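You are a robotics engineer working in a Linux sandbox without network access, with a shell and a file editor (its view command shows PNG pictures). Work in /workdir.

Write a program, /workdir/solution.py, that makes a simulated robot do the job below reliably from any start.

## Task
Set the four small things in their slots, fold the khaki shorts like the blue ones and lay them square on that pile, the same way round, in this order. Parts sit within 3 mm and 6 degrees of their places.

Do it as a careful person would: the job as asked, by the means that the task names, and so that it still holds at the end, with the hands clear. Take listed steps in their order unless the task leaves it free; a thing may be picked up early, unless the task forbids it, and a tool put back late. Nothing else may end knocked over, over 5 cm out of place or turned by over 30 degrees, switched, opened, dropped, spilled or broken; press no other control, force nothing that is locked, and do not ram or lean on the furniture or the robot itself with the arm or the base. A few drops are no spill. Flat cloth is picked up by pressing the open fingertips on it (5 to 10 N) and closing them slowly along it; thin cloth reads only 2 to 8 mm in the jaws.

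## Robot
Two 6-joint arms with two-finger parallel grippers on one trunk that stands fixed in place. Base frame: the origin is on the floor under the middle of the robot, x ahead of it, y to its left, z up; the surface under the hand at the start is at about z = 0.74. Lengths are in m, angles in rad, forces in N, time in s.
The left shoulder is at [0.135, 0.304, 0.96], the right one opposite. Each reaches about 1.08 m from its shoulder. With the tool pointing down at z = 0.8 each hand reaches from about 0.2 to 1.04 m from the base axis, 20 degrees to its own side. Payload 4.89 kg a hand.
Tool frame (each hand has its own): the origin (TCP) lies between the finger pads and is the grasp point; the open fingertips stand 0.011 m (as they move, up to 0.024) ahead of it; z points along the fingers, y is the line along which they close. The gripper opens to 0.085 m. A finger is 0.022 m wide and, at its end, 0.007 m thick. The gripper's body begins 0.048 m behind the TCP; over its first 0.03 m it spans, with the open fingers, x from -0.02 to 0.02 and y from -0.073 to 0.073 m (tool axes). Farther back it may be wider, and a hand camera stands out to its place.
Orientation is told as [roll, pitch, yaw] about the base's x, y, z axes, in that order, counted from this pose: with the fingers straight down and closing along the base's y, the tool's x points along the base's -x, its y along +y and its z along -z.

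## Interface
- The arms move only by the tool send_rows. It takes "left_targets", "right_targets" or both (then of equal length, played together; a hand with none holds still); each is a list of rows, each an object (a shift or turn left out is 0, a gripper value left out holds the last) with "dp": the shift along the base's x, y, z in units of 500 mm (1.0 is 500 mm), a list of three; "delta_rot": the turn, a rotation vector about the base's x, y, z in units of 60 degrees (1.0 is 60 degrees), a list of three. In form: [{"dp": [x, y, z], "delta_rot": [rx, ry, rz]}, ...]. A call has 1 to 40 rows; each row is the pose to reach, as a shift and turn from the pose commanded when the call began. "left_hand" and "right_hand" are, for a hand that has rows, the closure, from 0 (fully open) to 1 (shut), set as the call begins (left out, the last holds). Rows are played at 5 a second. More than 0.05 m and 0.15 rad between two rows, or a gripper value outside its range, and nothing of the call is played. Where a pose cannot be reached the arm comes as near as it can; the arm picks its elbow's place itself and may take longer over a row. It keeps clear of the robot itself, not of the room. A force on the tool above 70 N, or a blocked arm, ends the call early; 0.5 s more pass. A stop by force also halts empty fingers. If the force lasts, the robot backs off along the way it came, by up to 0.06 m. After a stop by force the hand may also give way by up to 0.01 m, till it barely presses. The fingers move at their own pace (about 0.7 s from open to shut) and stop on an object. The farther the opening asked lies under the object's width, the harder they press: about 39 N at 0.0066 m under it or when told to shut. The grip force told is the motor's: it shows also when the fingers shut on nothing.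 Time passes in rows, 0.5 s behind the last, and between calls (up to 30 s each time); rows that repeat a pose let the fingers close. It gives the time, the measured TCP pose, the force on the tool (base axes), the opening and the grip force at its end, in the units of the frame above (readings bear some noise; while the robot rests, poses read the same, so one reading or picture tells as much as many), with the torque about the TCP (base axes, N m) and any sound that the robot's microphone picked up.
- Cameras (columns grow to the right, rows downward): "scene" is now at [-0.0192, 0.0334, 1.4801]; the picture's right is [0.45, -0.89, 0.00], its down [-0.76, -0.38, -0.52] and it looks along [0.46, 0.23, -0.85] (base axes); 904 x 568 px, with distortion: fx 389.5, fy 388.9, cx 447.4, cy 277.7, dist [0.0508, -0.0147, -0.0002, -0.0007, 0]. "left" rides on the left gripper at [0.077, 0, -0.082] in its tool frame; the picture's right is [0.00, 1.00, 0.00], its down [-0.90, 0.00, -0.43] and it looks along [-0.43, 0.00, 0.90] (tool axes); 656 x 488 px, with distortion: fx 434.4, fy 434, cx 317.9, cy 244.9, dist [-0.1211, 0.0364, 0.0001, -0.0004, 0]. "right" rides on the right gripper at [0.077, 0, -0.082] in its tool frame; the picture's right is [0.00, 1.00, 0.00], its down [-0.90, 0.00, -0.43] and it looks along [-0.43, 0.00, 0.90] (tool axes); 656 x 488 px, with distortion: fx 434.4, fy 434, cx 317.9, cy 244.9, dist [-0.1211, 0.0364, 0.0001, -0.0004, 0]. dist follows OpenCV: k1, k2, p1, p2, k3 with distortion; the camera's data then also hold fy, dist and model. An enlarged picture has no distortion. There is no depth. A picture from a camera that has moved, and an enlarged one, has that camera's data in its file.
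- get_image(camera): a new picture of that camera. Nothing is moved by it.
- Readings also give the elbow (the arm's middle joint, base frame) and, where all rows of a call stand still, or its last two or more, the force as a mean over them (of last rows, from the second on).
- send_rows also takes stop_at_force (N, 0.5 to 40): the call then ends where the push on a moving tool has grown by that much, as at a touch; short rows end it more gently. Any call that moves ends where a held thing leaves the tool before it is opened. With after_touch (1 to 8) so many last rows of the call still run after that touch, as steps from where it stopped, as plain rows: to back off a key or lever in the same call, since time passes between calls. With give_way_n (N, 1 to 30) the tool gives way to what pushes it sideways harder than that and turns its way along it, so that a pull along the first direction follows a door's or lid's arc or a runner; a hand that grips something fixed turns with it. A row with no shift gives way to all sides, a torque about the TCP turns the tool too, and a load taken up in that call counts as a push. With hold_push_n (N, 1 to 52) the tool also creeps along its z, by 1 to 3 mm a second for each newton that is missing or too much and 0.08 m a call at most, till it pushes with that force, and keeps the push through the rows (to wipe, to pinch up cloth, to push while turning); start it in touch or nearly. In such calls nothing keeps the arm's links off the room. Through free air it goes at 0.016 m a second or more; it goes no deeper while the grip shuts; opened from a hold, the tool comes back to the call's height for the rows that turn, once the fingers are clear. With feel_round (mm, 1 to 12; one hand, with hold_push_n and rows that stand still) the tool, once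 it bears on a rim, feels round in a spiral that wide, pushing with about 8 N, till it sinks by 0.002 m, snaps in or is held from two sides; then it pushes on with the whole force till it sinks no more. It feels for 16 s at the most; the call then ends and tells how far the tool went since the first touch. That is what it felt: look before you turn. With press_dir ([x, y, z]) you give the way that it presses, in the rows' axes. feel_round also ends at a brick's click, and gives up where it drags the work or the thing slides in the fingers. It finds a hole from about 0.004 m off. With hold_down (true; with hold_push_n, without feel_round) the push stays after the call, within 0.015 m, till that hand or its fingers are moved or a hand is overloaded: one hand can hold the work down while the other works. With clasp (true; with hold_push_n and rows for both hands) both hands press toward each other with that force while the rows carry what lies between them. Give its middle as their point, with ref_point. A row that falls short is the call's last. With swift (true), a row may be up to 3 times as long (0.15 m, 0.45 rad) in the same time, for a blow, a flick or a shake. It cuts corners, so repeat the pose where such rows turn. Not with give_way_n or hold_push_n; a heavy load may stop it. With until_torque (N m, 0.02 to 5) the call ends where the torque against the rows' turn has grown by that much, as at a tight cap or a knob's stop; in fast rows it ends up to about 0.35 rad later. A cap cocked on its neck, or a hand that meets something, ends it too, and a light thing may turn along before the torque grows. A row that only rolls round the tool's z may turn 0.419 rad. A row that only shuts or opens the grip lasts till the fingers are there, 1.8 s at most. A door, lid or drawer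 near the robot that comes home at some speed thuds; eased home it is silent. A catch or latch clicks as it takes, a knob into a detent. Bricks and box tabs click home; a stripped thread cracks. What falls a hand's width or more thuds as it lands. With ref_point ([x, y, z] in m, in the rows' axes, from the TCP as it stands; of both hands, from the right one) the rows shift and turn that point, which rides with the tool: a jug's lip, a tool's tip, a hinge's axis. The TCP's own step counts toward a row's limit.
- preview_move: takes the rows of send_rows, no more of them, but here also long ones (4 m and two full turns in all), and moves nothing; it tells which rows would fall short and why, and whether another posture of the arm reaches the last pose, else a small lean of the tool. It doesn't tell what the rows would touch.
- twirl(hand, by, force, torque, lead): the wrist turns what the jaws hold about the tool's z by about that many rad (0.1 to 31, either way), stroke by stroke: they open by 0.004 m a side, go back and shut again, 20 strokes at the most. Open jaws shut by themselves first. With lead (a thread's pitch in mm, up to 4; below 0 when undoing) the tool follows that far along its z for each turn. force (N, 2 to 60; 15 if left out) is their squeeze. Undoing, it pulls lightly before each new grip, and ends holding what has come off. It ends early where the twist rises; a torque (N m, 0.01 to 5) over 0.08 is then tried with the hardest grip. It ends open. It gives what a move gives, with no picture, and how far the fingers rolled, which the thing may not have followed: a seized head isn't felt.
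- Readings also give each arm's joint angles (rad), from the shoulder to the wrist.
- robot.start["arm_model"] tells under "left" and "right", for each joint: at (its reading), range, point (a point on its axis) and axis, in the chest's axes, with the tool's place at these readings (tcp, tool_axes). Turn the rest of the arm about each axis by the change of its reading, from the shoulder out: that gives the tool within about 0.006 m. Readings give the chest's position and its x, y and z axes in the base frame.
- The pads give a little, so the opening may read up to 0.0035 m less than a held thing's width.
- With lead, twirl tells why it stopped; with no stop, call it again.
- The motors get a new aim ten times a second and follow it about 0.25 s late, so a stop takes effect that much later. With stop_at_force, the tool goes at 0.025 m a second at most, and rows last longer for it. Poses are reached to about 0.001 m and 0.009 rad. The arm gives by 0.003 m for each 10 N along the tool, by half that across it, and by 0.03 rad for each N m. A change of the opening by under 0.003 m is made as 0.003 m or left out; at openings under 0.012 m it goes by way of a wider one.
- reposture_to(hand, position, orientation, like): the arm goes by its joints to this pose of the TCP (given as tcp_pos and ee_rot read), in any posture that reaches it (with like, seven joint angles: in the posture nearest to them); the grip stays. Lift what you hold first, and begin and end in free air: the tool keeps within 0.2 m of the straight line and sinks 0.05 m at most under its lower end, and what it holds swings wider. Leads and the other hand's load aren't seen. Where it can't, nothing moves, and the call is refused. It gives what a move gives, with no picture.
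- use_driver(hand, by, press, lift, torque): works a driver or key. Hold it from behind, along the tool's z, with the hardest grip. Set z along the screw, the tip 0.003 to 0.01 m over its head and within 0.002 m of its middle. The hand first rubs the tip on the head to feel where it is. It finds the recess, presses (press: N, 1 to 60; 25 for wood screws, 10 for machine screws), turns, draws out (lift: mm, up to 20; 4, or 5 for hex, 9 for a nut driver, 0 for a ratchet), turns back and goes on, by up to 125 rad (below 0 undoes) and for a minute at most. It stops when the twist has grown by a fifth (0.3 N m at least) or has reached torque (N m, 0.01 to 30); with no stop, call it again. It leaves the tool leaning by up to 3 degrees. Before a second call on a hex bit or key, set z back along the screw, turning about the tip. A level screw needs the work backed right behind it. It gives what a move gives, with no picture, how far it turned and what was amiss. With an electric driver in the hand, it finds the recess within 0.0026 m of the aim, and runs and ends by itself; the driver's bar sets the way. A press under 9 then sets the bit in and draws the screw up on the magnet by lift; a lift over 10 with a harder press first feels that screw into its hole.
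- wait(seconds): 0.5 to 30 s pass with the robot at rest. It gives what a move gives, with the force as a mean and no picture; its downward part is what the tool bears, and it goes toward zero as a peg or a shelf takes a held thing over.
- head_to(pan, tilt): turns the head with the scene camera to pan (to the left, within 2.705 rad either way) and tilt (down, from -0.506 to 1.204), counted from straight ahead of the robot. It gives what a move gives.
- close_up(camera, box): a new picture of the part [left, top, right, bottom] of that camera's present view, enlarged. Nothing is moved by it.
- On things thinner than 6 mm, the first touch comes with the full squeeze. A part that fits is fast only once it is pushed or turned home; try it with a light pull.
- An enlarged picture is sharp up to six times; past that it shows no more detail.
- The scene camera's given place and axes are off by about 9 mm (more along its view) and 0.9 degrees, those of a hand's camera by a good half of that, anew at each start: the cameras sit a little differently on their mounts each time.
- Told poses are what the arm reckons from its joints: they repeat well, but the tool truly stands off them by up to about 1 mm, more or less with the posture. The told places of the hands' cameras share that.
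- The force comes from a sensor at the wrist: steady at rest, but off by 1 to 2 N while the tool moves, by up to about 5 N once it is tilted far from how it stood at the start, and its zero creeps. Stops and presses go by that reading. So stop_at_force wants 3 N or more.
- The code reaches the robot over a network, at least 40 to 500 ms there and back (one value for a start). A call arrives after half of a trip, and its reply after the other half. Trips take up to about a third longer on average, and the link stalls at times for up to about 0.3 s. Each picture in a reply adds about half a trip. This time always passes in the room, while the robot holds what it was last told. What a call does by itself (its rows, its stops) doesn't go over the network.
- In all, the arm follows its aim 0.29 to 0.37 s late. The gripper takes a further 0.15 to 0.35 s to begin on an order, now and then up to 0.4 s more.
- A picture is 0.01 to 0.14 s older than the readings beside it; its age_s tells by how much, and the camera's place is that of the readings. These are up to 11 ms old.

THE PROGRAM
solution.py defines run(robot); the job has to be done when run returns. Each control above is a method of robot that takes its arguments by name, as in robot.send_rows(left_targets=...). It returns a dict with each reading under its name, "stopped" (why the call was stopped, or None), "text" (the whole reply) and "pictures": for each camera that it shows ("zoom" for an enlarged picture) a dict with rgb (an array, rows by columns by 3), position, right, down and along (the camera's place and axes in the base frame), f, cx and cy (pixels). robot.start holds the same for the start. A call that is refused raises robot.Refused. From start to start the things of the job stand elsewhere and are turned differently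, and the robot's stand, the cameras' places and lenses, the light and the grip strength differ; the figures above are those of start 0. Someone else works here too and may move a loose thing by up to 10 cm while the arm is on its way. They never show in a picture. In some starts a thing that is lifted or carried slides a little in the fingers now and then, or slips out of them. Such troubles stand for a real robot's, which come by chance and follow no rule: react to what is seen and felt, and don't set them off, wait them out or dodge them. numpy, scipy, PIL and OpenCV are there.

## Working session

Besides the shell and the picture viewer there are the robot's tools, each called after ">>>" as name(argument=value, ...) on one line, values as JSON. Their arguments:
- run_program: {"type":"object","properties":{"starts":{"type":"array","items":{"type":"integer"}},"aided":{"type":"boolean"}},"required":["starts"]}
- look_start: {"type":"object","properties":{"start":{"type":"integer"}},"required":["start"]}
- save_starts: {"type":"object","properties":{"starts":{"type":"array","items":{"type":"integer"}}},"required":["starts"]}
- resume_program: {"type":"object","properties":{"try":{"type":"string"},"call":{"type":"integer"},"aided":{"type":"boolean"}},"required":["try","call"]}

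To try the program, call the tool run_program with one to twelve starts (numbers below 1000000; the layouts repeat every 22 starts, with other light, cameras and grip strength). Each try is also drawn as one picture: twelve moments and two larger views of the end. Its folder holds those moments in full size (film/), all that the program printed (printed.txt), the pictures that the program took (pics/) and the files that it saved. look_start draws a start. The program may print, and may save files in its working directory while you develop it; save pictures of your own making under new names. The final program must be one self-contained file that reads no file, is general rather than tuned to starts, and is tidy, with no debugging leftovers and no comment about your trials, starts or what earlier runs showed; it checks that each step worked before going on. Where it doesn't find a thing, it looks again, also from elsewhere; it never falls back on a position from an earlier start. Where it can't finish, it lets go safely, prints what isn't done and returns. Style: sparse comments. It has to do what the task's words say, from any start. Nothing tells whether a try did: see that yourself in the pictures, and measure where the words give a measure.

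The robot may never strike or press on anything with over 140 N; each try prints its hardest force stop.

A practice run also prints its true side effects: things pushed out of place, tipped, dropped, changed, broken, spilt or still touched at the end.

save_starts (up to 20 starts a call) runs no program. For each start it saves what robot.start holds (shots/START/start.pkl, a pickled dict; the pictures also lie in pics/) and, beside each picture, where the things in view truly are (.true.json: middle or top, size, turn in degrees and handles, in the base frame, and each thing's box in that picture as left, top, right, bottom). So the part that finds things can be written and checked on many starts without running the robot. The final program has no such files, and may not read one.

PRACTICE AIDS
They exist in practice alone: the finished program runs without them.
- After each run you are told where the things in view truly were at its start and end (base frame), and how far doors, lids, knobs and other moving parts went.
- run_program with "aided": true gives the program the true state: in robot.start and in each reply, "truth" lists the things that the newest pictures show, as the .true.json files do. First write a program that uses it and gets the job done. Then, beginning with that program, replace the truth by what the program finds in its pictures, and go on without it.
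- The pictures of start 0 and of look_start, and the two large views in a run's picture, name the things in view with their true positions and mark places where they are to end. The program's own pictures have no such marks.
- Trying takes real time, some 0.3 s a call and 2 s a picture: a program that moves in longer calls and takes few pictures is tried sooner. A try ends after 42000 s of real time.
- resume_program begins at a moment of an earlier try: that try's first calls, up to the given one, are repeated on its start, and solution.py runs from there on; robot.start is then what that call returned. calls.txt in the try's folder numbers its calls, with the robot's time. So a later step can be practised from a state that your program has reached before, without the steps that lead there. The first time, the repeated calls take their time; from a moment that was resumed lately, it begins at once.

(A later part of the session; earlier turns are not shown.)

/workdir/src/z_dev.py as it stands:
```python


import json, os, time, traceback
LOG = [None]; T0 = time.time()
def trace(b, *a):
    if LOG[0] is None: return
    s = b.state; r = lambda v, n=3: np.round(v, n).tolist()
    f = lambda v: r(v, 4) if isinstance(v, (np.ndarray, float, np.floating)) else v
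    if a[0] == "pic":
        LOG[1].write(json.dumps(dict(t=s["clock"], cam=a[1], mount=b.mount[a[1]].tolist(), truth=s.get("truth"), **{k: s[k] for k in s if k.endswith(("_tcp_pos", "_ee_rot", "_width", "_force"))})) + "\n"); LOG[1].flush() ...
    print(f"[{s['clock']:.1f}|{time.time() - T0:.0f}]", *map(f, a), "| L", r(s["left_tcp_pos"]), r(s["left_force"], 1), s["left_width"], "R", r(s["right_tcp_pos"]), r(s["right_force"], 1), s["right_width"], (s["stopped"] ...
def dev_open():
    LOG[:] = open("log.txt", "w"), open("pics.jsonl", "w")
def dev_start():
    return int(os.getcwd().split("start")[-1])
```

```bash
cd /workdir; ls; ls src dev; wc -l src/*.py; cat build.py; cat src/a_core.py
```

```text
build.py
dev
pics
runs
shots
solution.py
src
start0
dev:
__pycache__
c1.py
c2.py
c3.py
c4.py
c5.py
c6.py
c7.py
cloth.py
data.py
exp10.py
exp9.py
jit.py
kin.py
lib.py
mont.py
mounts.pkl
mv.py
per.py
rp.py
sim.py
sol.py
t10.py
t10b.py
t9.py
vis.py
x1.py
x10.py
x11.py
x12.py
x13.py
x14.py
x15.py
x16.py
x17.py
x2.py
x3.py
x4.py
x5.py
x6.py
x7.py
x8.py
x9.py
xs.py

src:
a_core.py
b_vision.py
c_partsee.py
d_parts.py
m_parts.py
z_dev.py
  187 src/a_core.py
   79 src/b_vision.py
  180 src/c_partsee.py
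  200 src/d_parts.py
   10 src/m_parts.py
   15 src/z_dev.py
  671 total
"""build.py MAIN [final]: joins src/*.py into solution.py (or OUT); 'final' strips the lines marked # dev."""
import sys, glob, os
def text(main, final=False):
    files = sorted(glob.glob("/workdir/src/[a-l]_*.py")) + [f"/workdir/src/{main}.py"] + ([] if final else ["/workdir/src/z_dev.py"])
    s = "".join(open(f).read() for f in files)
    return "".join(l for l in s.splitlines(True) if not (final and l.rstrip().endswith("# dev")))
if __name__ == "__main__":
    open(os.environ.get("OUT", "/workdir/solution.py"), "w").write(text(sys.argv[1], len(sys.argv) > 2))
"""Seats four small parts in their caddy, then folds the khaki shorts and lays them on the blue pile."""
from itertools import product

import cv2
import numpy as np
from scipy.optimize import least_squares
from scipy.spatial.transform import Rotation as Rot

HANDS = ("left", "right")
SIDE = {"left": 1, "right": -1}
OTHER = {"left": "right", "right": "left"}
SHOULDER = {"left": np.array([0.06, 0.42, 0.96]), "right": np.array([0.06, -0.42, 0.96])}
DOWN = np.diag([-1.0, 1.0, -1.0])
UP = np.array([0.0, 0.0, 1.0])
LENS = np.array([0.077, 0, -0.082])
LENS_AXES = np.array([[0, -0.902, -0.431], [1, 0, 0], [0, -0.431, 0.902]])
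FAST = dict(step=0.12, swing=0.36)
TABLE = 0.74


class Trouble(Exception):
    pass


# ---------------------------------------------------------------- geometry

def unit(v):
    return np.asarray(v) / np.linalg.norm(v)


def rot2(a):
    return np.array([[np.cos(a), -np.sin(a)], [np.sin(a), np.cos(a)]])


def heading(v):
    return np.arctan2(v[1], v[0])


def at(xy, z):
    return np.array([xy[0], xy[1], z])


def turn(v):
    return Rot.from_rotvec(v).as_matrix()


def spin(a):
    return turn([0, 0, a])


def rotvec(R):
    return Rot.from_matrix(R).as_rotvec()


def angle(Ra, Rb):
    return np.linalg.norm(rotvec(Rb @ Ra.T))


def blend(Ra, Rb, s):
    return turn(rotvec(Rb @ Ra.T) * s) @ Ra


def aim(azimuth, tilt=0.0, roll=0.0):
    """Tool axes with the fingers tilted from straight down toward an azimuth."""
    return spin(azimuth) @ turn([0, -tilt, 0]) @ DOWN @ spin(roll)


def fingertip(width):
    return np.interp(width, [0.02, 0.043, 0.06, 0.075, 0.085], [0.025, 0.0235, 0.0205, 0.016, 0.012])


def closure(width):
    return float(np.clip(1 - width / 0.085, 0, 1))


def posture(h, p, R):
    """The arm's stretch (0.817 at most), azimuth and last joint's angle at a pose."""
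    w = np.asarray(p) - 0.242 * R[:, 2] - SHOULDER[h]
    azimuth = heading(w) + SIDE[h] * np.arcsin(min(1, 0.134 / np.hypot(w[0], w[1])))
    axis = unit(np.cross(R[:, 2], [-np.sin(azimuth), np.cos(azimuth), 1e-6]))
    w = w - 0.1 * axis
    return np.hypot(w[:2] @ rot2(azimuth)[:, 0], w[2]), azimuth, np.arctan2(np.cross(axis, R[:, 0]) @ R[:, 2], -axis @ R[:, 0])


def outward(azimuth, a):
    return turn(a * np.array([np.sin(azimuth), -np.cos(azimuth), 0]))


def leaned(h, p, R):
    """R, leaned outward as far as the arm needs to reach p."""
    azimuth = posture(h, p, R)[1]
    return min((outward(azimuth, a) @ R for a in np.arange(0, 1.5, 0.04)), key=lambda Q: max(0.8, posture(h, p, Q)[0]))


def reaches(h, p, R):
    stretch, _, wrist = posture(h, p, R)
    return 0.2 < stretch <= 0.803 and abs(wrist) < 2.8


def eye(h, target, distance, swivel=0.0, slant=0.44):
    """A pose from which the hand's camera looks at a point."""
    azimuth = heading(target - SHOULDER[h])
    poses = []
    for a in np.arange(0, 1.2, 0.04):
        R = outward(azimuth, a) @ aim(azimuth + swivel, slant - 0.44)
        poses.append((target - R @ (LENS + distance * LENS_AXES[:, 2]), R))
    return min(poses, key=lambda pose: max(0.79, posture(h, *pose)[0]))


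def parked(h):
    return np.array([0.42, 0.6 * SIDE[h], 1.13]), aim(0.3 * SIDE[h])


# ---------------------------------------------------------------- the robot

class Bot:
    def __init__(self, robot):
        self.robot = robot
        self.state = dict(robot.start)
        self.pose = {h: self.measured(h) for h in HANDS}
        self.mount = {camera: np.zeros(6) for camera in HANDS + ("scene",)}

    def measured(self, h):
        return np.array(self.state[h + "_tcp_pos"], float), Rot.from_euler("xyz", self.state[h + "_ee_rot"]).as_matrix() @ DOWN

    def width(self, h):
        return self.state[h + "_width"]

    def call(self, name, **args):
        self.state.update(getattr(self.robot, name)(**args))
        return self.state

    def look(self, camera):
        view = View(self.call("get_image", camera=camera)["pictures"][camera], self.mount[camera])
        if camera in HANDS:
            view.hidden = jaws(view, self.width(camera))
        trace(self, "pic", camera)  # dev
        return view

    def rows(self, h, start, goal, step, swing, least=1):
        """Poses from start to goal; a long roll goes the way that the last joint allows."""
        (p, R), (q, Q) = start, goal
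        a, b = posture(h, p, R)[2], posture(h, q, Q)[2]
        if abs(b - a) < 2.5:
            a = b = 0
        R, Q = R @ spin(a), Q @ spin(b)
        n = int(max(least, np.ceil(max(np.linalg.norm(q - p) / step, (angle(R, Q) + abs(b - a)) / swing) - 1e-6)))
        return [(p + (q - p) * s, blend(R, Q, s) @ spin(-a - (b - a) * s)) for s in np.arange(1, n + 1) / n]

    def move(self, *stops, step=0.045, swing=0.14, rows=1, rest=0, grip=None, **options):
        """Takes the hands through the stops, each a dict of poses. Returns why it was stopped, if it was."""
        paths = {h: [self.pose[h]] for h in HANDS if h in stops[0]}
        for stop in stops:
            legs = lambda n: {h: self.rows(h, paths[h][-1], stop[h], step, swing, n) for h in paths}
            for h, leg in legs(max(map(len, legs(stop.get("rows", rows)).values()))).items():
                paths[h] += leg
        return self.play({h: path[1:] + path[-1:] * rest for h, path in paths.items()}, grip, **options)

    def play(self, paths, grip=None, **options):
        while all(paths.values()):
            count = min(next((i for i, (_, R) in enumerate(path[:40]) if angle(self.pose[h][1], R) > 2.8), 40) for h, path in paths.items())
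            args = {h + "_hand": closure(width) for h, width in (grip or {}).items()}
            for h, path in paths.items():
                p0, R0 = self.pose[h]
                args[h + "_targets"] = [{"dp": ((p - p0) / 0.5).tolist(), "delta_rot": (rotvec(R @ R0.T) / (np.pi / 3)).tolist()} for p, R in path[:count]]
                if any(np.linalg.norm(p - q) > 0.049 or angle(Q, R) > 0.147 for (q, Q), (p, R) in zip([(p0, R0)] + path, path[:count])):
                    args["swift"] = True
            stopped = self.call("send_rows", **args, **options)["stopped"]
            for h, path in paths.items():
                goal, got = path[:count][-1], self.measured(h)
                astray = np.linalg.norm(goal[0] - got[0]) > 0.008 or angle(goal[1], got[1]) > 0.08
                self.pose[h] = got if stopped or astray or "hold_push_n" in options else goal
                if astray and not stopped and not options: trace(self, "ASTRAY", h, goal[0], angle(goal[1], got[1]))  # dev
            if stopped:
                if "stop_at_force" not in options: trace(self, "STOPPED")  # dev
                return stopped
            paths, grip = {h: path[count:] for h, path in paths.items()}, None
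        return None

    def go(self, h, *poses, grip=None, **options):
        return self.move(*({h: pose} for pose in poses), grip=None if grip is None else {h: grip}, **options)

    def shifted(self, h, by):
        return self.pose[h][0] + by, self.pose[h][1]

    def jaw(self, h, width, **options):
        return self.go(h, self.pose[h], grip=width, rows=3, **options)
```

```bash
cd /workdir; cat src/b_vision.py src/c_partsee.py
```

```text
# ---------------------------------------------------------------- pictures

class View:
    """A picture with its camera; mount is the camera's own error (shift, rotation vector)."""

    def __init__(self, pic, mount=np.zeros(6)):
        self.rgb = np.ascontiguousarray(pic["rgb"])
        self.K = np.array([[pic["f"], 0, pic["cx"]], [0, pic.get("fy", pic["f"]), pic["cy"]], [0, 0, 1.0]])
        self.dist = np.array(pic.get("dist", np.zeros(5)), float)
        self.told = np.array(pic["position"], float), Rot.from_matrix(np.c_[pic["right"], pic["down"], pic["along"]]).as_matrix()
        self.hidden = np.zeros(self.rgb.shape[:2], bool)
        self.seat(mount)

    def seat(self, mount):
        self.pos, self.R = self.told[0] + self.told[1] @ mount[:3], self.told[1] @ turn(mount[3:])
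        return self

    def project(self, X):
        V = (np.asarray(X, float) - self.pos) @ self.R
        xy = V[..., :2] / np.maximum(V[..., 2:], 1e-3)
        r2 = np.minimum((xy ** 2).sum(-1, keepdims=True), 2.5)
        return xy * (1 + self.dist[0] * r2 + self.dist[1] * r2 ** 2) * self.K.diagonal()[:2] + self.K[:2, 2]

    def sights(self, px):
        xy = cv2.undistortPoints(np.asarray(px, float).reshape(-1, 1, 2), self.K, self.dist)[:, 0]
        d = np.c_[xy, np.ones(len(xy))]
        return d / np.linalg.norm(d, axis=1, keepdims=True)

    def rays(self, px):
        return self.sights(px) @ self.R.T

    def plane(self, px, z):
        d = self.rays(px)
        return self.pos + d * ((z - self.pos[2]) / d[:, 2])[:, None]

    def sample(self, X, image=None):
        uv = self.project(X).astype(np.float32)
        return cv2.remap(self.rgb if image is None else image, uv[..., 0], uv[..., 1], cv2.INTER_LINEAR)


def grid(centre, half, z, res, yaw=0.0):
    """Points of a level patch, indexed along its x and y."""
    xs, ys = (np.arange(-round(h / res), round(h / res) + 1) * res for h in half)
    xy = np.stack(np.meshgrid(xs, ys, indexing="ij"), -1) @ rot2(yaw).T + centre[:2]
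    return np.dstack([xy, np.full(xy.shape[:2], z)])


def box_distance(P, half):
    q = np.abs(P) - half
    return np.linalg.norm(np.maximum(q, 0), axis=-1) + np.minimum(q.max(-1), 0)


def grey(rgb):
    return rgb.astype(np.float32) @ np.float32([0.2, 0.5, 0.3])


def logs(rgb, blur=1.0):
    return np.log(cv2.GaussianBlur(rgb.astype(np.float32), (0, 0), blur) + 3)


def disc(radius):
    return cv2.getStructuringElement(cv2.MORPH_ELLIPSE, (2 * radius + 1,) * 2)


def cover(view, pieces):
    drawn = np.zeros(view.rgb.shape[:2], np.uint8)
    for piece in pieces:
        cv2.fillConvexPoly(drawn, cv2.convexHull(view.project(piece).round().astype(np.int32)), 1)
    return drawn > 0


def jaws(view, width):
    """Pixels that the hand's own fingers may cover."""
    tip = fingertip(width) + 0.002
    pieces = [[[x, side * (width / 2 + y), z] for x in (-0.013, 0.013) for y in (-0.001, thick) for z in (-0.045, end)]
              for side in (-1, 1) for thick, end in ((0.01, tip), (0.034, tip - 0.025))]
    return cover(view, view.told[0] + (np.array(pieces) - LENS) @ LENS_AXES @ view.told[1].T)


# ---------------------------------------------------------------- the caddy and its parts

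BOARD, FLOOR, RIM, PLAY = 0.752, 0.761, 0.767, 0.0015
# size of each part, and the middle of its slot in the caddy's frame
PARTS = {"magnet": ((0.04, 0.033, 0.02), (-0.0318, 0.055)), "tape": ((0.056, 0.056, 0.019), (0.0251, 0.05)),
         "stone": ((0.07, 0.025, 0.02), (0.0251, -0.045)), "chalk": ((0.06, 0.018, 0.018), (-0.0318, -0.045))}
# weights of the log colours that make a part stand out, and how far below the part's own level its edge lies
TINT = {"chalk": ((-1, 2, -1), 0.35), "magnet": ((1, -1, 0), 0.45), "stone": ((-1, 0, 1), 0.2), "tape": ((-1, 0, 1), 0.11)}
CUBE = np.array([[i, j, k] for i in (-0.5, 0.5) for j in (-0.5, 0.5) for k in (-0.5, 0.5)])
POLES = [CUBE * [0.008, 0.006, 0.02] + [x, 0.0135, 0] for x in (-0.016, 0.016)]
AROUND = np.array([rot2(a)[0] for a in np.arange(48) * np.pi / 24])


def slot_distance(name, xy):
    (length, width, _), middle = PARTS[name]
    if name == "tape":
        return np.linalg.norm(xy - middle, axis=-1) - length / 2 - PLAY
    return box_distance(xy - middle, np.array([width, length]) / 2 + PLAY)


def find_caddy(view, centre, half, yaws, res):
    """Best match of the caddy's pattern of slots: (x, y, yaw) and its score."""
    X = grid(centre, half, RIM - 0.003, res)
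    top = np.log(grey(view.sample(X)) + 20)
    best = None, 0
    for yaw in yaws:
        xy = grid([0, 0], (0.1, 0.1), 0, res, -yaw)[..., :2]
        pattern = np.clip(0.5 - np.min([slot_distance(n, xy) for n in PARTS], 0) / res / 2, 0, 1).astype(np.float32)
        inside = (box_distance(xy, [0.06, 0.092]) < 0).astype(np.float32)
        pattern = (pattern - pattern[inside > 0].mean()) * inside
        dot, s1, s2 = (cv2.filter2D(a, -1, k) for a, k in ((top, pattern), (top, inside), (top ** 2, inside)))
        score = dot / np.sqrt((pattern ** 2).sum() * (np.maximum(s2 - s1 ** 2 / inside.sum(), 0) + 0.003 * inside.sum()))
        at = np.unravel_index(score.argmax(), score.shape)
        if score[at] > best[1]:
            best = np.array([*X[at][:2], yaw]), score[at]
    return best


def slot_outline(name):
    """Points on a slot's rim, and the outward direction at each."""
    (length, width, _), middle = PARTS[name]
    if name == "tape":
        normals = np.array([rot2(a)[0] for a in np.arange(0, 2 * np.pi, 0.157)])
        return middle + normals * (length / 2 + PLAY), normals
    half = np.array([width, length]) / 2 + PLAY
    normals = np.repeat([[1, 0], [-1, 0], [0, 1], [0, -1]], 10, 0)
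    along = np.tile(np.linspace(-1, 1, 10), 4)[:, None] * normals[:, ::-1]
    return middle + normals * half + along * (half - 0.005), normals


def slot_edges(view, caddy, names=PARTS):
    """Sight lines along the outline of each slot's pale floor."""
    steps = np.arange(-0.005, 0.0051, 0.0002)
    image = cv2.GaussianBlur(grey(view.rgb), (0, 0), 0.7)
    out = {}
    for name in names:
        points, normals = slot_outline(name)
        place = lambda s: np.insert((points[:, None] + s[..., None] * normals[:, None]) @ rot2(caddy[2]).T + caddy[:2], 2, RIM - 0.002, -1)
        profile = view.sample(place(steps), image)
        drop = np.maximum(-np.gradient(profile, axis=1), 0)
        drop = np.maximum(drop - 0.5 * drop.max(1, keepdims=True), 0) + 1e-9
        edge = place((drop @ steps / drop.sum(1))[:, None])[:, 0]
        good = (profile[:, :5].mean(1) > 1.2 * profile[:, -5:].mean(1)) & (profile.min(1) > 0)
        good &= view.sample(place(steps), np.uint8(view.hidden)).max(1) == 0
        if good.mean() > 0.5:
            out[name] = view.sights(view.project(edge[good]))
    return out


def slot_misfit(view, edges, caddy):
    out = []
    for name, sights in edges.items():
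        d = sights @ view.R.T
        xy = [(view.pos[:2] + d[:, :2] * (z - view.pos[2]) / d[:, 2:] - caddy[:2]) @ rot2(caddy[2]) for z in (RIM, FLOOR)]
        out.append(slot_distance(name, np.array(xy)).max(0))
    return np.concatenate(out)


def calibrate(shots, caddy):
    """The camera's mount error and the caddy's place, from (view, slot edges) pairs."""
    def misfit(p):
        return 1000 * np.concatenate([slot_misfit(v.seat(p[:6]), e, p[6:]) for v, e in shots] + [0.1 * p[:3], 0.07 * p[3:6]])
    fit = least_squares(misfit, np.r_[np.zeros(6), caddy], x_scale=0.005, loss="soft_l1", f_scale=0.3, max_nfev=40)
    return fit.x[:6], fit.x[6:], np.median(abs(fit.fun)) / 1000


def solids(name):
    """Convex pieces of what shows in the part's colour, in its own frame."""
    size = np.array(PARTS[name][0])
    if name == "tape":
        return [np.insert(AROUND * size[0] / 2, 2, size[2] / 2, 1)]
    if name == "magnet":
        return [CUBE * [0.04, 0.009, 0.02] + [0, -0.012, 0]] + [CUBE * [0.008, 0.027, 0.02] + [x, -0.003, 0] for x in (-0.016, 0.016)]
    return [CUBE * size]


def speckle(rgb):
    g = np.log(grey(rgb) + 10)
    return cv2.medianBlur(cv2.GaussianBlur(abs(cv2.GaussianBlur(g, (0, 0), 0.7) - cv2.GaussianBlur(g, (0, 0), 2)), (0, 0), 1.5), 5)


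def spot(view, name, allowed):
    """Most likely place of a part among the allowed points of the bench."""
    tint = logs(view.rgb) @ np.float32(TINT[name][0])
    X = grid(view.plane([view.K[:2, 2]], 0.768)[0], (0.36, 0.36), 0.768, 0.002)
    seen = cv2.erode(view.sample(X, np.uint8(~view.hidden)), disc(2)) > 0
    top = view.sample(X, tint - np.median(tint)) * seen
    if name == "tape":
        r = np.linalg.norm(grid([0, 0], (0.036, 0.036), 0, 0.002)[..., :2], axis=-1)
        mean = lambda a, b: cv2.filter2D(top, -1, np.float32((r >= a) & (r < b)) / ((r >= a) & (r < b)).sum())
        score = mean(0.018, 0.026) - np.maximum(mean(0, 0.013), mean(0.03, 0.036))
    elif name == "stone":
        score = cv2.blur(np.clip(top, 0, 0.3) * np.clip(view.sample(X, speckle(view.rgb)) / 0.04, 0, 1) ** 2, (11, 11))
    else:
        score = cv2.blur(top, (9, 9)) * 0.12 / TINT[name][1]
    score = score * (allowed(X[..., :2]) & seen)
    at = np.unravel_index(score.argmax(), score.shape)
    return X[at], score[at]


def outline(view, name, near):
    """The part's pixels near a point, how far they extend in each direction, and where that is to be trusted."""
    weights, margin = TINT[name]
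    tint = logs(view.rgb, 0.8) @ np.float32(weights)
    scale = view.K[0, 0] / np.linalg.norm(near - view.pos)
    reach = np.linalg.norm(np.indices(tint.shape)[::-1] - view.project(near)[:, None, None], axis=0) / scale
    core = (reach < 0.028) & ~view.hidden
    if name == "stone":
        core &= speckle(view.rgb) > 0.03
    if core.sum() < 100:
        return None
    mask = np.uint8((tint > np.percentile(tint[core], 85) - margin) & (reach < 0.06) & ~view.hidden)
    if name == "stone":
        mask &= cv2.morphologyEx(np.uint8(speckle(view.rgb) > 0.025), cv2.MORPH_CLOSE, disc(4))
    mask = cv2.morphologyEx(cv2.morphologyEx(mask, cv2.MORPH_CLOSE, disc(2)), cv2.MORPH_OPEN, disc(2))
    labels = cv2.connectedComponents(mask)[1]
    votes = np.bincount(labels[core], minlength=2)[1:]
    if votes.max() < 100:
        return None
    mask = np.isin(labels, 1 + np.flatnonzero(votes >= votes.max() * (0.1 if name == "magnet" else 1)))
    hull = cv2.convexHull(cv2.findNonZero(np.uint8(mask)))[:, 0]
    far = hull[(hull @ AROUND.T).argmax(0)]
    return mask, (far * AROUND).sum(1), cv2.dilate(np.uint8(view.hidden), disc(4))[far[:, 1], far[:, 0]] == 0


def fit_part(name, views, near, lowest):
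    """Middle and axes of a part from its outlines, and the misfit in pixels. Nothing shows below lowest."""
    seen = [(v, *o) for v in views for o in [outline(v, name, near)] if o]
    if len(seen) < len(views):
        return None
    body = np.vstack(solids(name))
    v, mask = seen[0][:2]
    xy = v.plane(cv2.findNonZero(np.uint8(mask))[::7, 0], near[2])[:, :2]
    axis = np.linalg.eigh(np.cov(xy.T))[1][:, 1]
    near = np.array([*xy.mean(0), near[2] - 0.004])
    rolls = {"tape": [0], "chalk": [0, 0.5, -0.5], "stone": [0, 0.6, -0.6, 1.57], "magnet": [0, 0.6, -0.5, 1.57, -1.57]}[name]
    guesses = [spin(np.arctan2(axis[1], axis[0]) + a) @ turn([r, 0, 0]) for r in rolls for a in np.arange(8 if name == "magnet" else 1) * np.pi / 4]
    fits = []
    for R0 in guesses:
        def misfit(p):
            R = turn(p[3:6]) @ R0
            out = [p[6:], p[3:6] * 0.3]
            for v, _, extent, trusted in seen:
                reach = v.project(np.maximum(p[:3] + body @ R.T, [-9, -9, lowest])) @ AROUND.T
                miss = reach.max(0) + p[6] - extent
                if name == "magnet" and R[:, 1] @ (v.pos - p[:3]) > 0:
                    miss[(miss > 0) & (body[reach.argmax(0), 1] > 0)] *= 0.2
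                out.append(miss[trusted])
            return np.concatenate(out)
        fit = least_squares(misfit, np.r_[near, 0, 0, 0, 0], x_scale=[0.003] * 3 + [0.1] * 3 + [1], loss="soft_l1", max_nfev=25)
        p, R = fit.x[:3], turn(fit.x[3:6]) @ R0
        error = np.mean(np.minimum(abs(fit.fun), 4))
        if name == "magnet":
            for v, mask, _, _ in seen:
                red, poles = (cover(v, [np.maximum(p + piece @ R.T, [-9, -9, lowest]) for piece in pieces]) for pieces in (solids(name), POLES))
                error += 3 * ((red != mask) & (mask | ~poles) & ~v.hidden).sum() / mask.sum() / len(seen)
        fits.append((p, R, error))
    return min(fits, key=lambda f: f[2])
```

```bash
cd /workdir; cat src/d_parts.py src/m_parts.py src/z_dev.py
```

```text
class Kit:
    """Finds the caddy and seats the parts with the left hand."""

    def __init__(self, bot):
        self.bot = bot
        self.caddy = None
        self.edge = None
        self.lying = {}

    def world(self, xy, z):
        return at(self.caddy[:2] + rot2(self.caddy[2]) @ xy, z)

    def local(self, xy):
        return (xy[..., :2] - self.caddy[:2]) @ rot2(self.caddy[2])

    def survey(self):
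        b = self.bot
        b.move({h: parked(h) for h in HANDS}, grip={h: 0.085 for h in HANDS}, **FAST)
        for pan, tilt in ((0.15, 0.85), (-0.3, 0.9), (0.5, 0.8), (0.0, 0.55), (0.0, 1.15)):
            b.call("head_to", pan=pan, tilt=tilt)
            self.caddy, score = find_caddy(b.look("scene"), [0.7, 0.1], (0.55, 0.6), np.arange(-np.pi, np.pi, 0.12), 0.003)
            if score > 0.62 and self.calibrate("left"):
                return self.find_edge()
        raise Trouble("the caddy wasn't found")

    def caddy_in(self, view):
        place, score = find_caddy(view, self.caddy, (0.15, 0.17), self.caddy[2] + np.arange(-0.12, 0.13, 0.03), 0.0012)
        return slot_edges(view, place) if score > 0.6 else {}

    def calibrate(self, h):
        """Measures how the hand's camera sits on its mount, from views of the empty slots."""
        b, shots = self.bot, []
        for offset, distance, swivel, slant in (((0, 0), 0.24, -1.2, 0.35), ((0, 0), 0.24, 1.2, 0.35), ((0.03, 0), 0.36, 0, 0.1), ((-0.14, 0), 0.4, 0.4 * SIDE[h], 0)):
            b.go(h, eye(h, self.world(offset, RIM), distance, swivel, slant), **FAST)
            view = b.look(h)
            edges = self.caddy_in(view)
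            if edges:
                shots.append((view, edges))
        if len(shots) < 3:
            return False
        mount, caddy, error = calibrate(shots, self.caddy)
        trace(b, "calibrated", h, mount, caddy, error, len(shots))  # dev
        if error < 0.0005:
            b.mount[h], self.caddy = mount, caddy
        return error < 0.0005

    def find_edge(self):
        """The bench's front edge, along the caddy's x."""
        view = self.bot.look("left")
        X = grid(self.world([-0.27, 0], 0), (0.07, 0.26), TABLE, 0.001, self.caddy[2])
        top = view.sample(X, logs(view.rgb) @ np.float32([3, 0.5, -3]))[:, abs(self.local(X[0])[:, 1]) > 0.12]
        step = np.median(cv2.filter2D(top, -1, np.sign(np.arange(-12.0, 13))[:, None]), axis=1)
        self.edge = self.local(X[step.argmax(), 0])[0]
        trace(self.bot, "edge", self.edge)  # dev

    def slot(self, name):
        size, middle = PARTS[name]
        return self.world(middle, FLOOR + size[2] / 2), spin(self.caddy[2] + np.pi / 2)

    def search(self, names):
        """Looks over the bench till each named part has been seen."""
        b, names = self.bot, list(names)
        allowed = lambda xy: self.local(xy)[..., 0] > self.edge - 0.01
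        for offset, distance, swivel in (((-0.12, 0), 0.4, 0.4), ((-0.1, 0.12), 0.36, -0.5), ((-0.1, -0.14), 0.36, 1.1), ((0.05, 0), 0.5, 0)):
            b.go("left", eye("left", self.world(offset, BOARD), distance, swivel, 0), grip=0.085, **FAST)
            view = b.look("left")
            for name in list(names):
                near, score = spot(view, name, allowed)
                seen = score > 0.09 and outline(view, name, near)
                trace(b, "spot", name, near, score)  # dev
                if seen:
                    self.lying[name] = near, view.plane(cv2.findNonZero(np.uint8(seen[0]))[::5, 0], near[2])[:, :2]
                    names.remove(name)
            if not names:
                break
        return not names

    def inspect(self, name, near, twist=0.0):
        """Pose of a part from two close views, with its z as far up as its shape allows."""
        views = []
        for swivel, slant in ((0.9, 0.4), (-0.3, 0.5)):
            self.bot.go("left", eye("left", near, 0.2, swivel + twist, slant), grip=0.085, **FAST)
            views.append(self.bot.look("left"))
        sunk = box_distance(self.local(near), np.array([0.062, 0.095])) < 0
        fit = fit_part(name, views, near, RIM if sunk else 0)
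        trace(self.bot, "fit", name, *((fit[0], np.degrees(heading(fit[1][:, 0])), np.degrees(np.arccos(abs(fit[1][2, 2]))), fit[2]) if fit else ()))  # dev
        if fit is None or fit[2] > 2.5 or not TABLE < fit[0][2] < RIM + 0.03:
            return None
        p, R, _ = fit
        R = max((R @ turn([a, 0, 0]) for a in np.arange(0, 2 * np.pi, np.pi / 2 if name == "chalk" else np.pi)), key=lambda Q: Q[2, 2])
        return p, R

    def seated(self, name, p, R):
        goal, Q = self.slot(name)
        square = name == "tape" or abs(R[:, 0] @ Q[:, 1]) < 0.1
        return square and R[2, 2] > np.cos(0.11) and np.linalg.norm((p - goal)[:2]) < 0.003 and abs(p[2] - goal[2]) < 0.003

    def ground(self, P, name):
        """Height of what stands under each point, leaving out the named part."""
        xy = self.local(P)
        z = np.where(box_distance(xy + [0.078, 0], np.array([0.145, 0.11])) < 0.003, BOARD, TABLE)
        z = np.where(box_distance(xy, np.array([0.062, 0.095])) < 0.003, RIM, z)
        for other, (_, points) in self.lying.items():
            if other != name:
                z = np.where(np.linalg.norm(P[:, None, :2] - points, axis=2).min(1) < 0.004, RIM + 0.015, z)
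        return z

    def grips(self, name, p, R, size, swivels, tilts):
        """Ways to take a box by its top: (cost, TCP, tool axes, width)."""
        for a, tilt in product(swivels, tilts):
            Q = R @ spin(a) @ DOWN @ turn([0, tilt, 0])
            width = size[0] if abs(np.sin(a)) > 0.7 else size[1]
            tip = p + R[:, 2] * (0.0085 + 0.011 * abs(np.sin(tilt)) - size[2] / 2)
            corners = tip + np.array([[x, side * (width / 2 + y), 0] for x in (-0.011, 0, 0.011) for side in (-1, 1) for y in (0.003, 0.009, 0.015)]) @ Q.T
            lack = max(0, (self.ground(corners, name) + 0.0015 - corners[:, 2]).max())
            tcp = tip + lack * R[:, 2] / R[2, 2] - fingertip(width) * Q[:, 2]
            if lack < size[2] - 0.013 and reaches("left", tcp + 0.05 * UP, Q):
                yield 2 * abs(tilt) + 10 * width + 300 * lack + 0.2 * abs(posture("left", tcp, Q)[2]), tcp, Q, width

    def spare_place(self, name):
        spots = [self.world([x, y], BOARD) for x in (-0.15, -0.135, -0.165, -0.12, -0.18) for y in (0, 0.02, -0.02, 0.04, -0.04, 0.06, -0.06)]
        others = np.vstack([points for other, (_, points) in self.lying.items() if other != name] + [self.caddy[None, :2]])
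        return max(spots, key=lambda p: min(0.07, np.linalg.norm(others - p[:2], axis=1).min()))

    def plan(self, name, p, R):
        """Grip and release for the part's next move: to its slot if it lies flat, else flat onto the board."""
        size = np.array(PARTS[name][0])
        halves, twelfths = np.array([0, np.pi]), np.arange(12) * np.pi / 6
        swivels = {"tape": twelfths, "magnet": halves + np.pi / 2}.get(name, twelfths[::3])
        spare, (slot, square) = self.spare_place(name) + UP * size[2] / 2, self.slot(name)
        jobs = []
        if R[2, 2] < np.cos(0.95):
            R = max((R @ turn([a, 0, 0]) for a in (-np.pi / 2, np.pi / 2)), key=lambda Q: Q[2, 2])
            goals = [(spare + 0.003 * UP, spin(a) @ turn([over, 0, 0])) for a in twelfths for over in (-1.25, 1.25)]
            jobs.append((self.grips(name, p, R, size[[0, 2, 1]], halves + np.pi / 2, [-0.35]), goals))
        else:
            if R[2, 2] > np.cos(0.14):
                R = spin(heading(R[:, 0]))
                p = at(p, min((z + size[2] / 2 for z in (TABLE, BOARD, RIM)), key=lambda z: abs(z - p[2])))
                goals = [(slot, square @ spin(a)) for a in (twelfths if name == "tape" else halves)]
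                jobs.append((self.grips(name, p, R, size, swivels, [0, -0.15, -0.3, -0.42]), goals))
            jobs.append((self.grips(name, p, R, size, swivels, [0, -0.3, 0.3]), [(spare, square @ spin(a)) for a in halves]))
        for grips, goals in jobs:
            options = []
            for (cost, tcp, Q, width), (goal, G) in product(grips, goals):
                end = goal + G @ R.T @ (tcp - p), G @ R.T @ Q
                if min(Q[2, 0], end[1][2, 0]) > -0.45 and reaches("left", end[0] + 0.03 * UP, end[1]):
                    options.append((cost + 0.2 * abs(posture("left", *end)[2]), (tcp, Q), end, width, goal))
            if options:
                return min(options, key=lambda option: option[0])[1:]
        return None

    def shift(self, start, end, width):
        """Takes a part at one pose of the hand and sets it down at another."""
        b, h = self.bot, "left"
        above = lambda pose, by: (pose[0] + by * UP, pose[1])
        before = lambda by: (start[0] - by * start[1][:, 2], start[1])
        b.go(h, above(before(0.03), 0.04), before(0.022), grip=min(0.085, width + 0.016), **FAST)
        if not b.go(h, start, stop_at_force=8):
            b.jaw(h, width - 0.006, rest=1)
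            trace(b, "gripped", width)  # dev
            if abs(b.width(h) - width + 0.0015) < 0.003:
                cruise = max(start[0][2], end[0][2]) + 0.03
                slipped = b.go(h, (at(start[0], cruise), start[1]), (at(end[0], cruise), end[1]), above(end, 0.012), swing=0.25, rest=1)
                trace(b, "carried"); b.look(h)  # dev
                if not slipped and b.width(h) > width - 0.005:
                    b.go(h, above(end, -0.002), step=0.0025, stop_at_force=4)
                    trace(b, "lowered", b.measured(h)[0] - end[0])  # dev
        b.jaw(h, min(0.085, width + 0.012))
        b.go(h, b.shifted(h, 0.04 * UP - 0.01 * b.pose[h][1][:, 2]), rows=2)

    def settle(self, name, near):
        for attempt in range(9):
            pose = None if near is None else self.inspect(name, near, (0, 0.5, -0.5)[attempt // 2 % 3])
            if pose is None:
                self.lying.pop(name, None)
                self.search(PARTS)
                near = self.lying.get(name, [None])[0]
                continue
            self.lying[name] = pose[0], (pose[0] + grid([0, 0], np.array(PARTS[name][0][:2]) / 2, 0, 0.004).reshape(-1, 3) @ pose[1].T)[:, :2]
            if self.seated(name, *pose):
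                return True
            plan = self.plan(name, *pose)
            trace(self.bot, "plan", name, *((plan[0][0], plan[1][0], plan[2], plan[0][1][:, 2], plan[1][1][:, 2]) if plan else ()))  # dev
            near = pose[0] + 0.005 * UP
            if plan:
                self.shift(*plan[:3])
                near = plan[3] + 0.005 * UP
        return False

    def seat_all(self):
        """Seats the parts, those in the middle of the board first; returns those that aren't seated."""
        self.search(PARTS)
        guess = lambda name: self.lying.get(name, [None])[0]
        todo = sorted(PARTS, key=lambda name: 1 if guess(name) is None else np.linalg.norm(self.local(guess(name)) + [0.13, 0]))
        for _ in range(2):
            todo = [name for name in todo if not self.settle(name, guess(name))]
        return todo


def run(robot):
    dev_open()
    try:
        b = Bot(robot); kit = Kit(b)
        kit.survey()
        todo = kit.seat_all(); trace(b, "done", todo); print("todo", todo)
    except Exception:
        LOG[0].write(traceback.format_exc()); print(traceback.format_exc()[-200:])


import json, os, time, traceback
LOG = [None]; T0 = time.time()
def trace(b, *a):
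    if LOG[0] is None: return
    s = b.state; r = lambda v, n=3: np.round(v, n).tolist()
    f = lambda v: r(v, 4) if isinstance(v, (np.ndarray, float, np.floating)) else v
    if a[0] == "pic":
        LOG[1].write(json.dumps(dict(t=s["clock"], cam=a[1], mount=b.mount[a[1]].tolist(), truth=s.get("truth"), **{k: s[k] for k in s if k.endswith(("_tcp_pos", "_ee_rot", "_width", "_force"))})) + "\n"); LOG[1].flush(); return
    print(f"[{s['clock']:.1f}|{time.time() - T0:.0f}]", *map(f, a), "| L", r(s["left_tcp_pos"]), r(s["left_force"], 1), s["left_width"], "R", r(s["right_tcp_pos"]), r(s["right_force"], 1), s["right_width"], (s["stopped"] or "")[:90], file=LOG[0], flush=True)
def dev_open():
    LOG[:] = open("log.txt", "w"), open("pics.jsonl", "w")
def dev_start():
    return int(os.getcwd().split("start")[-1])
```

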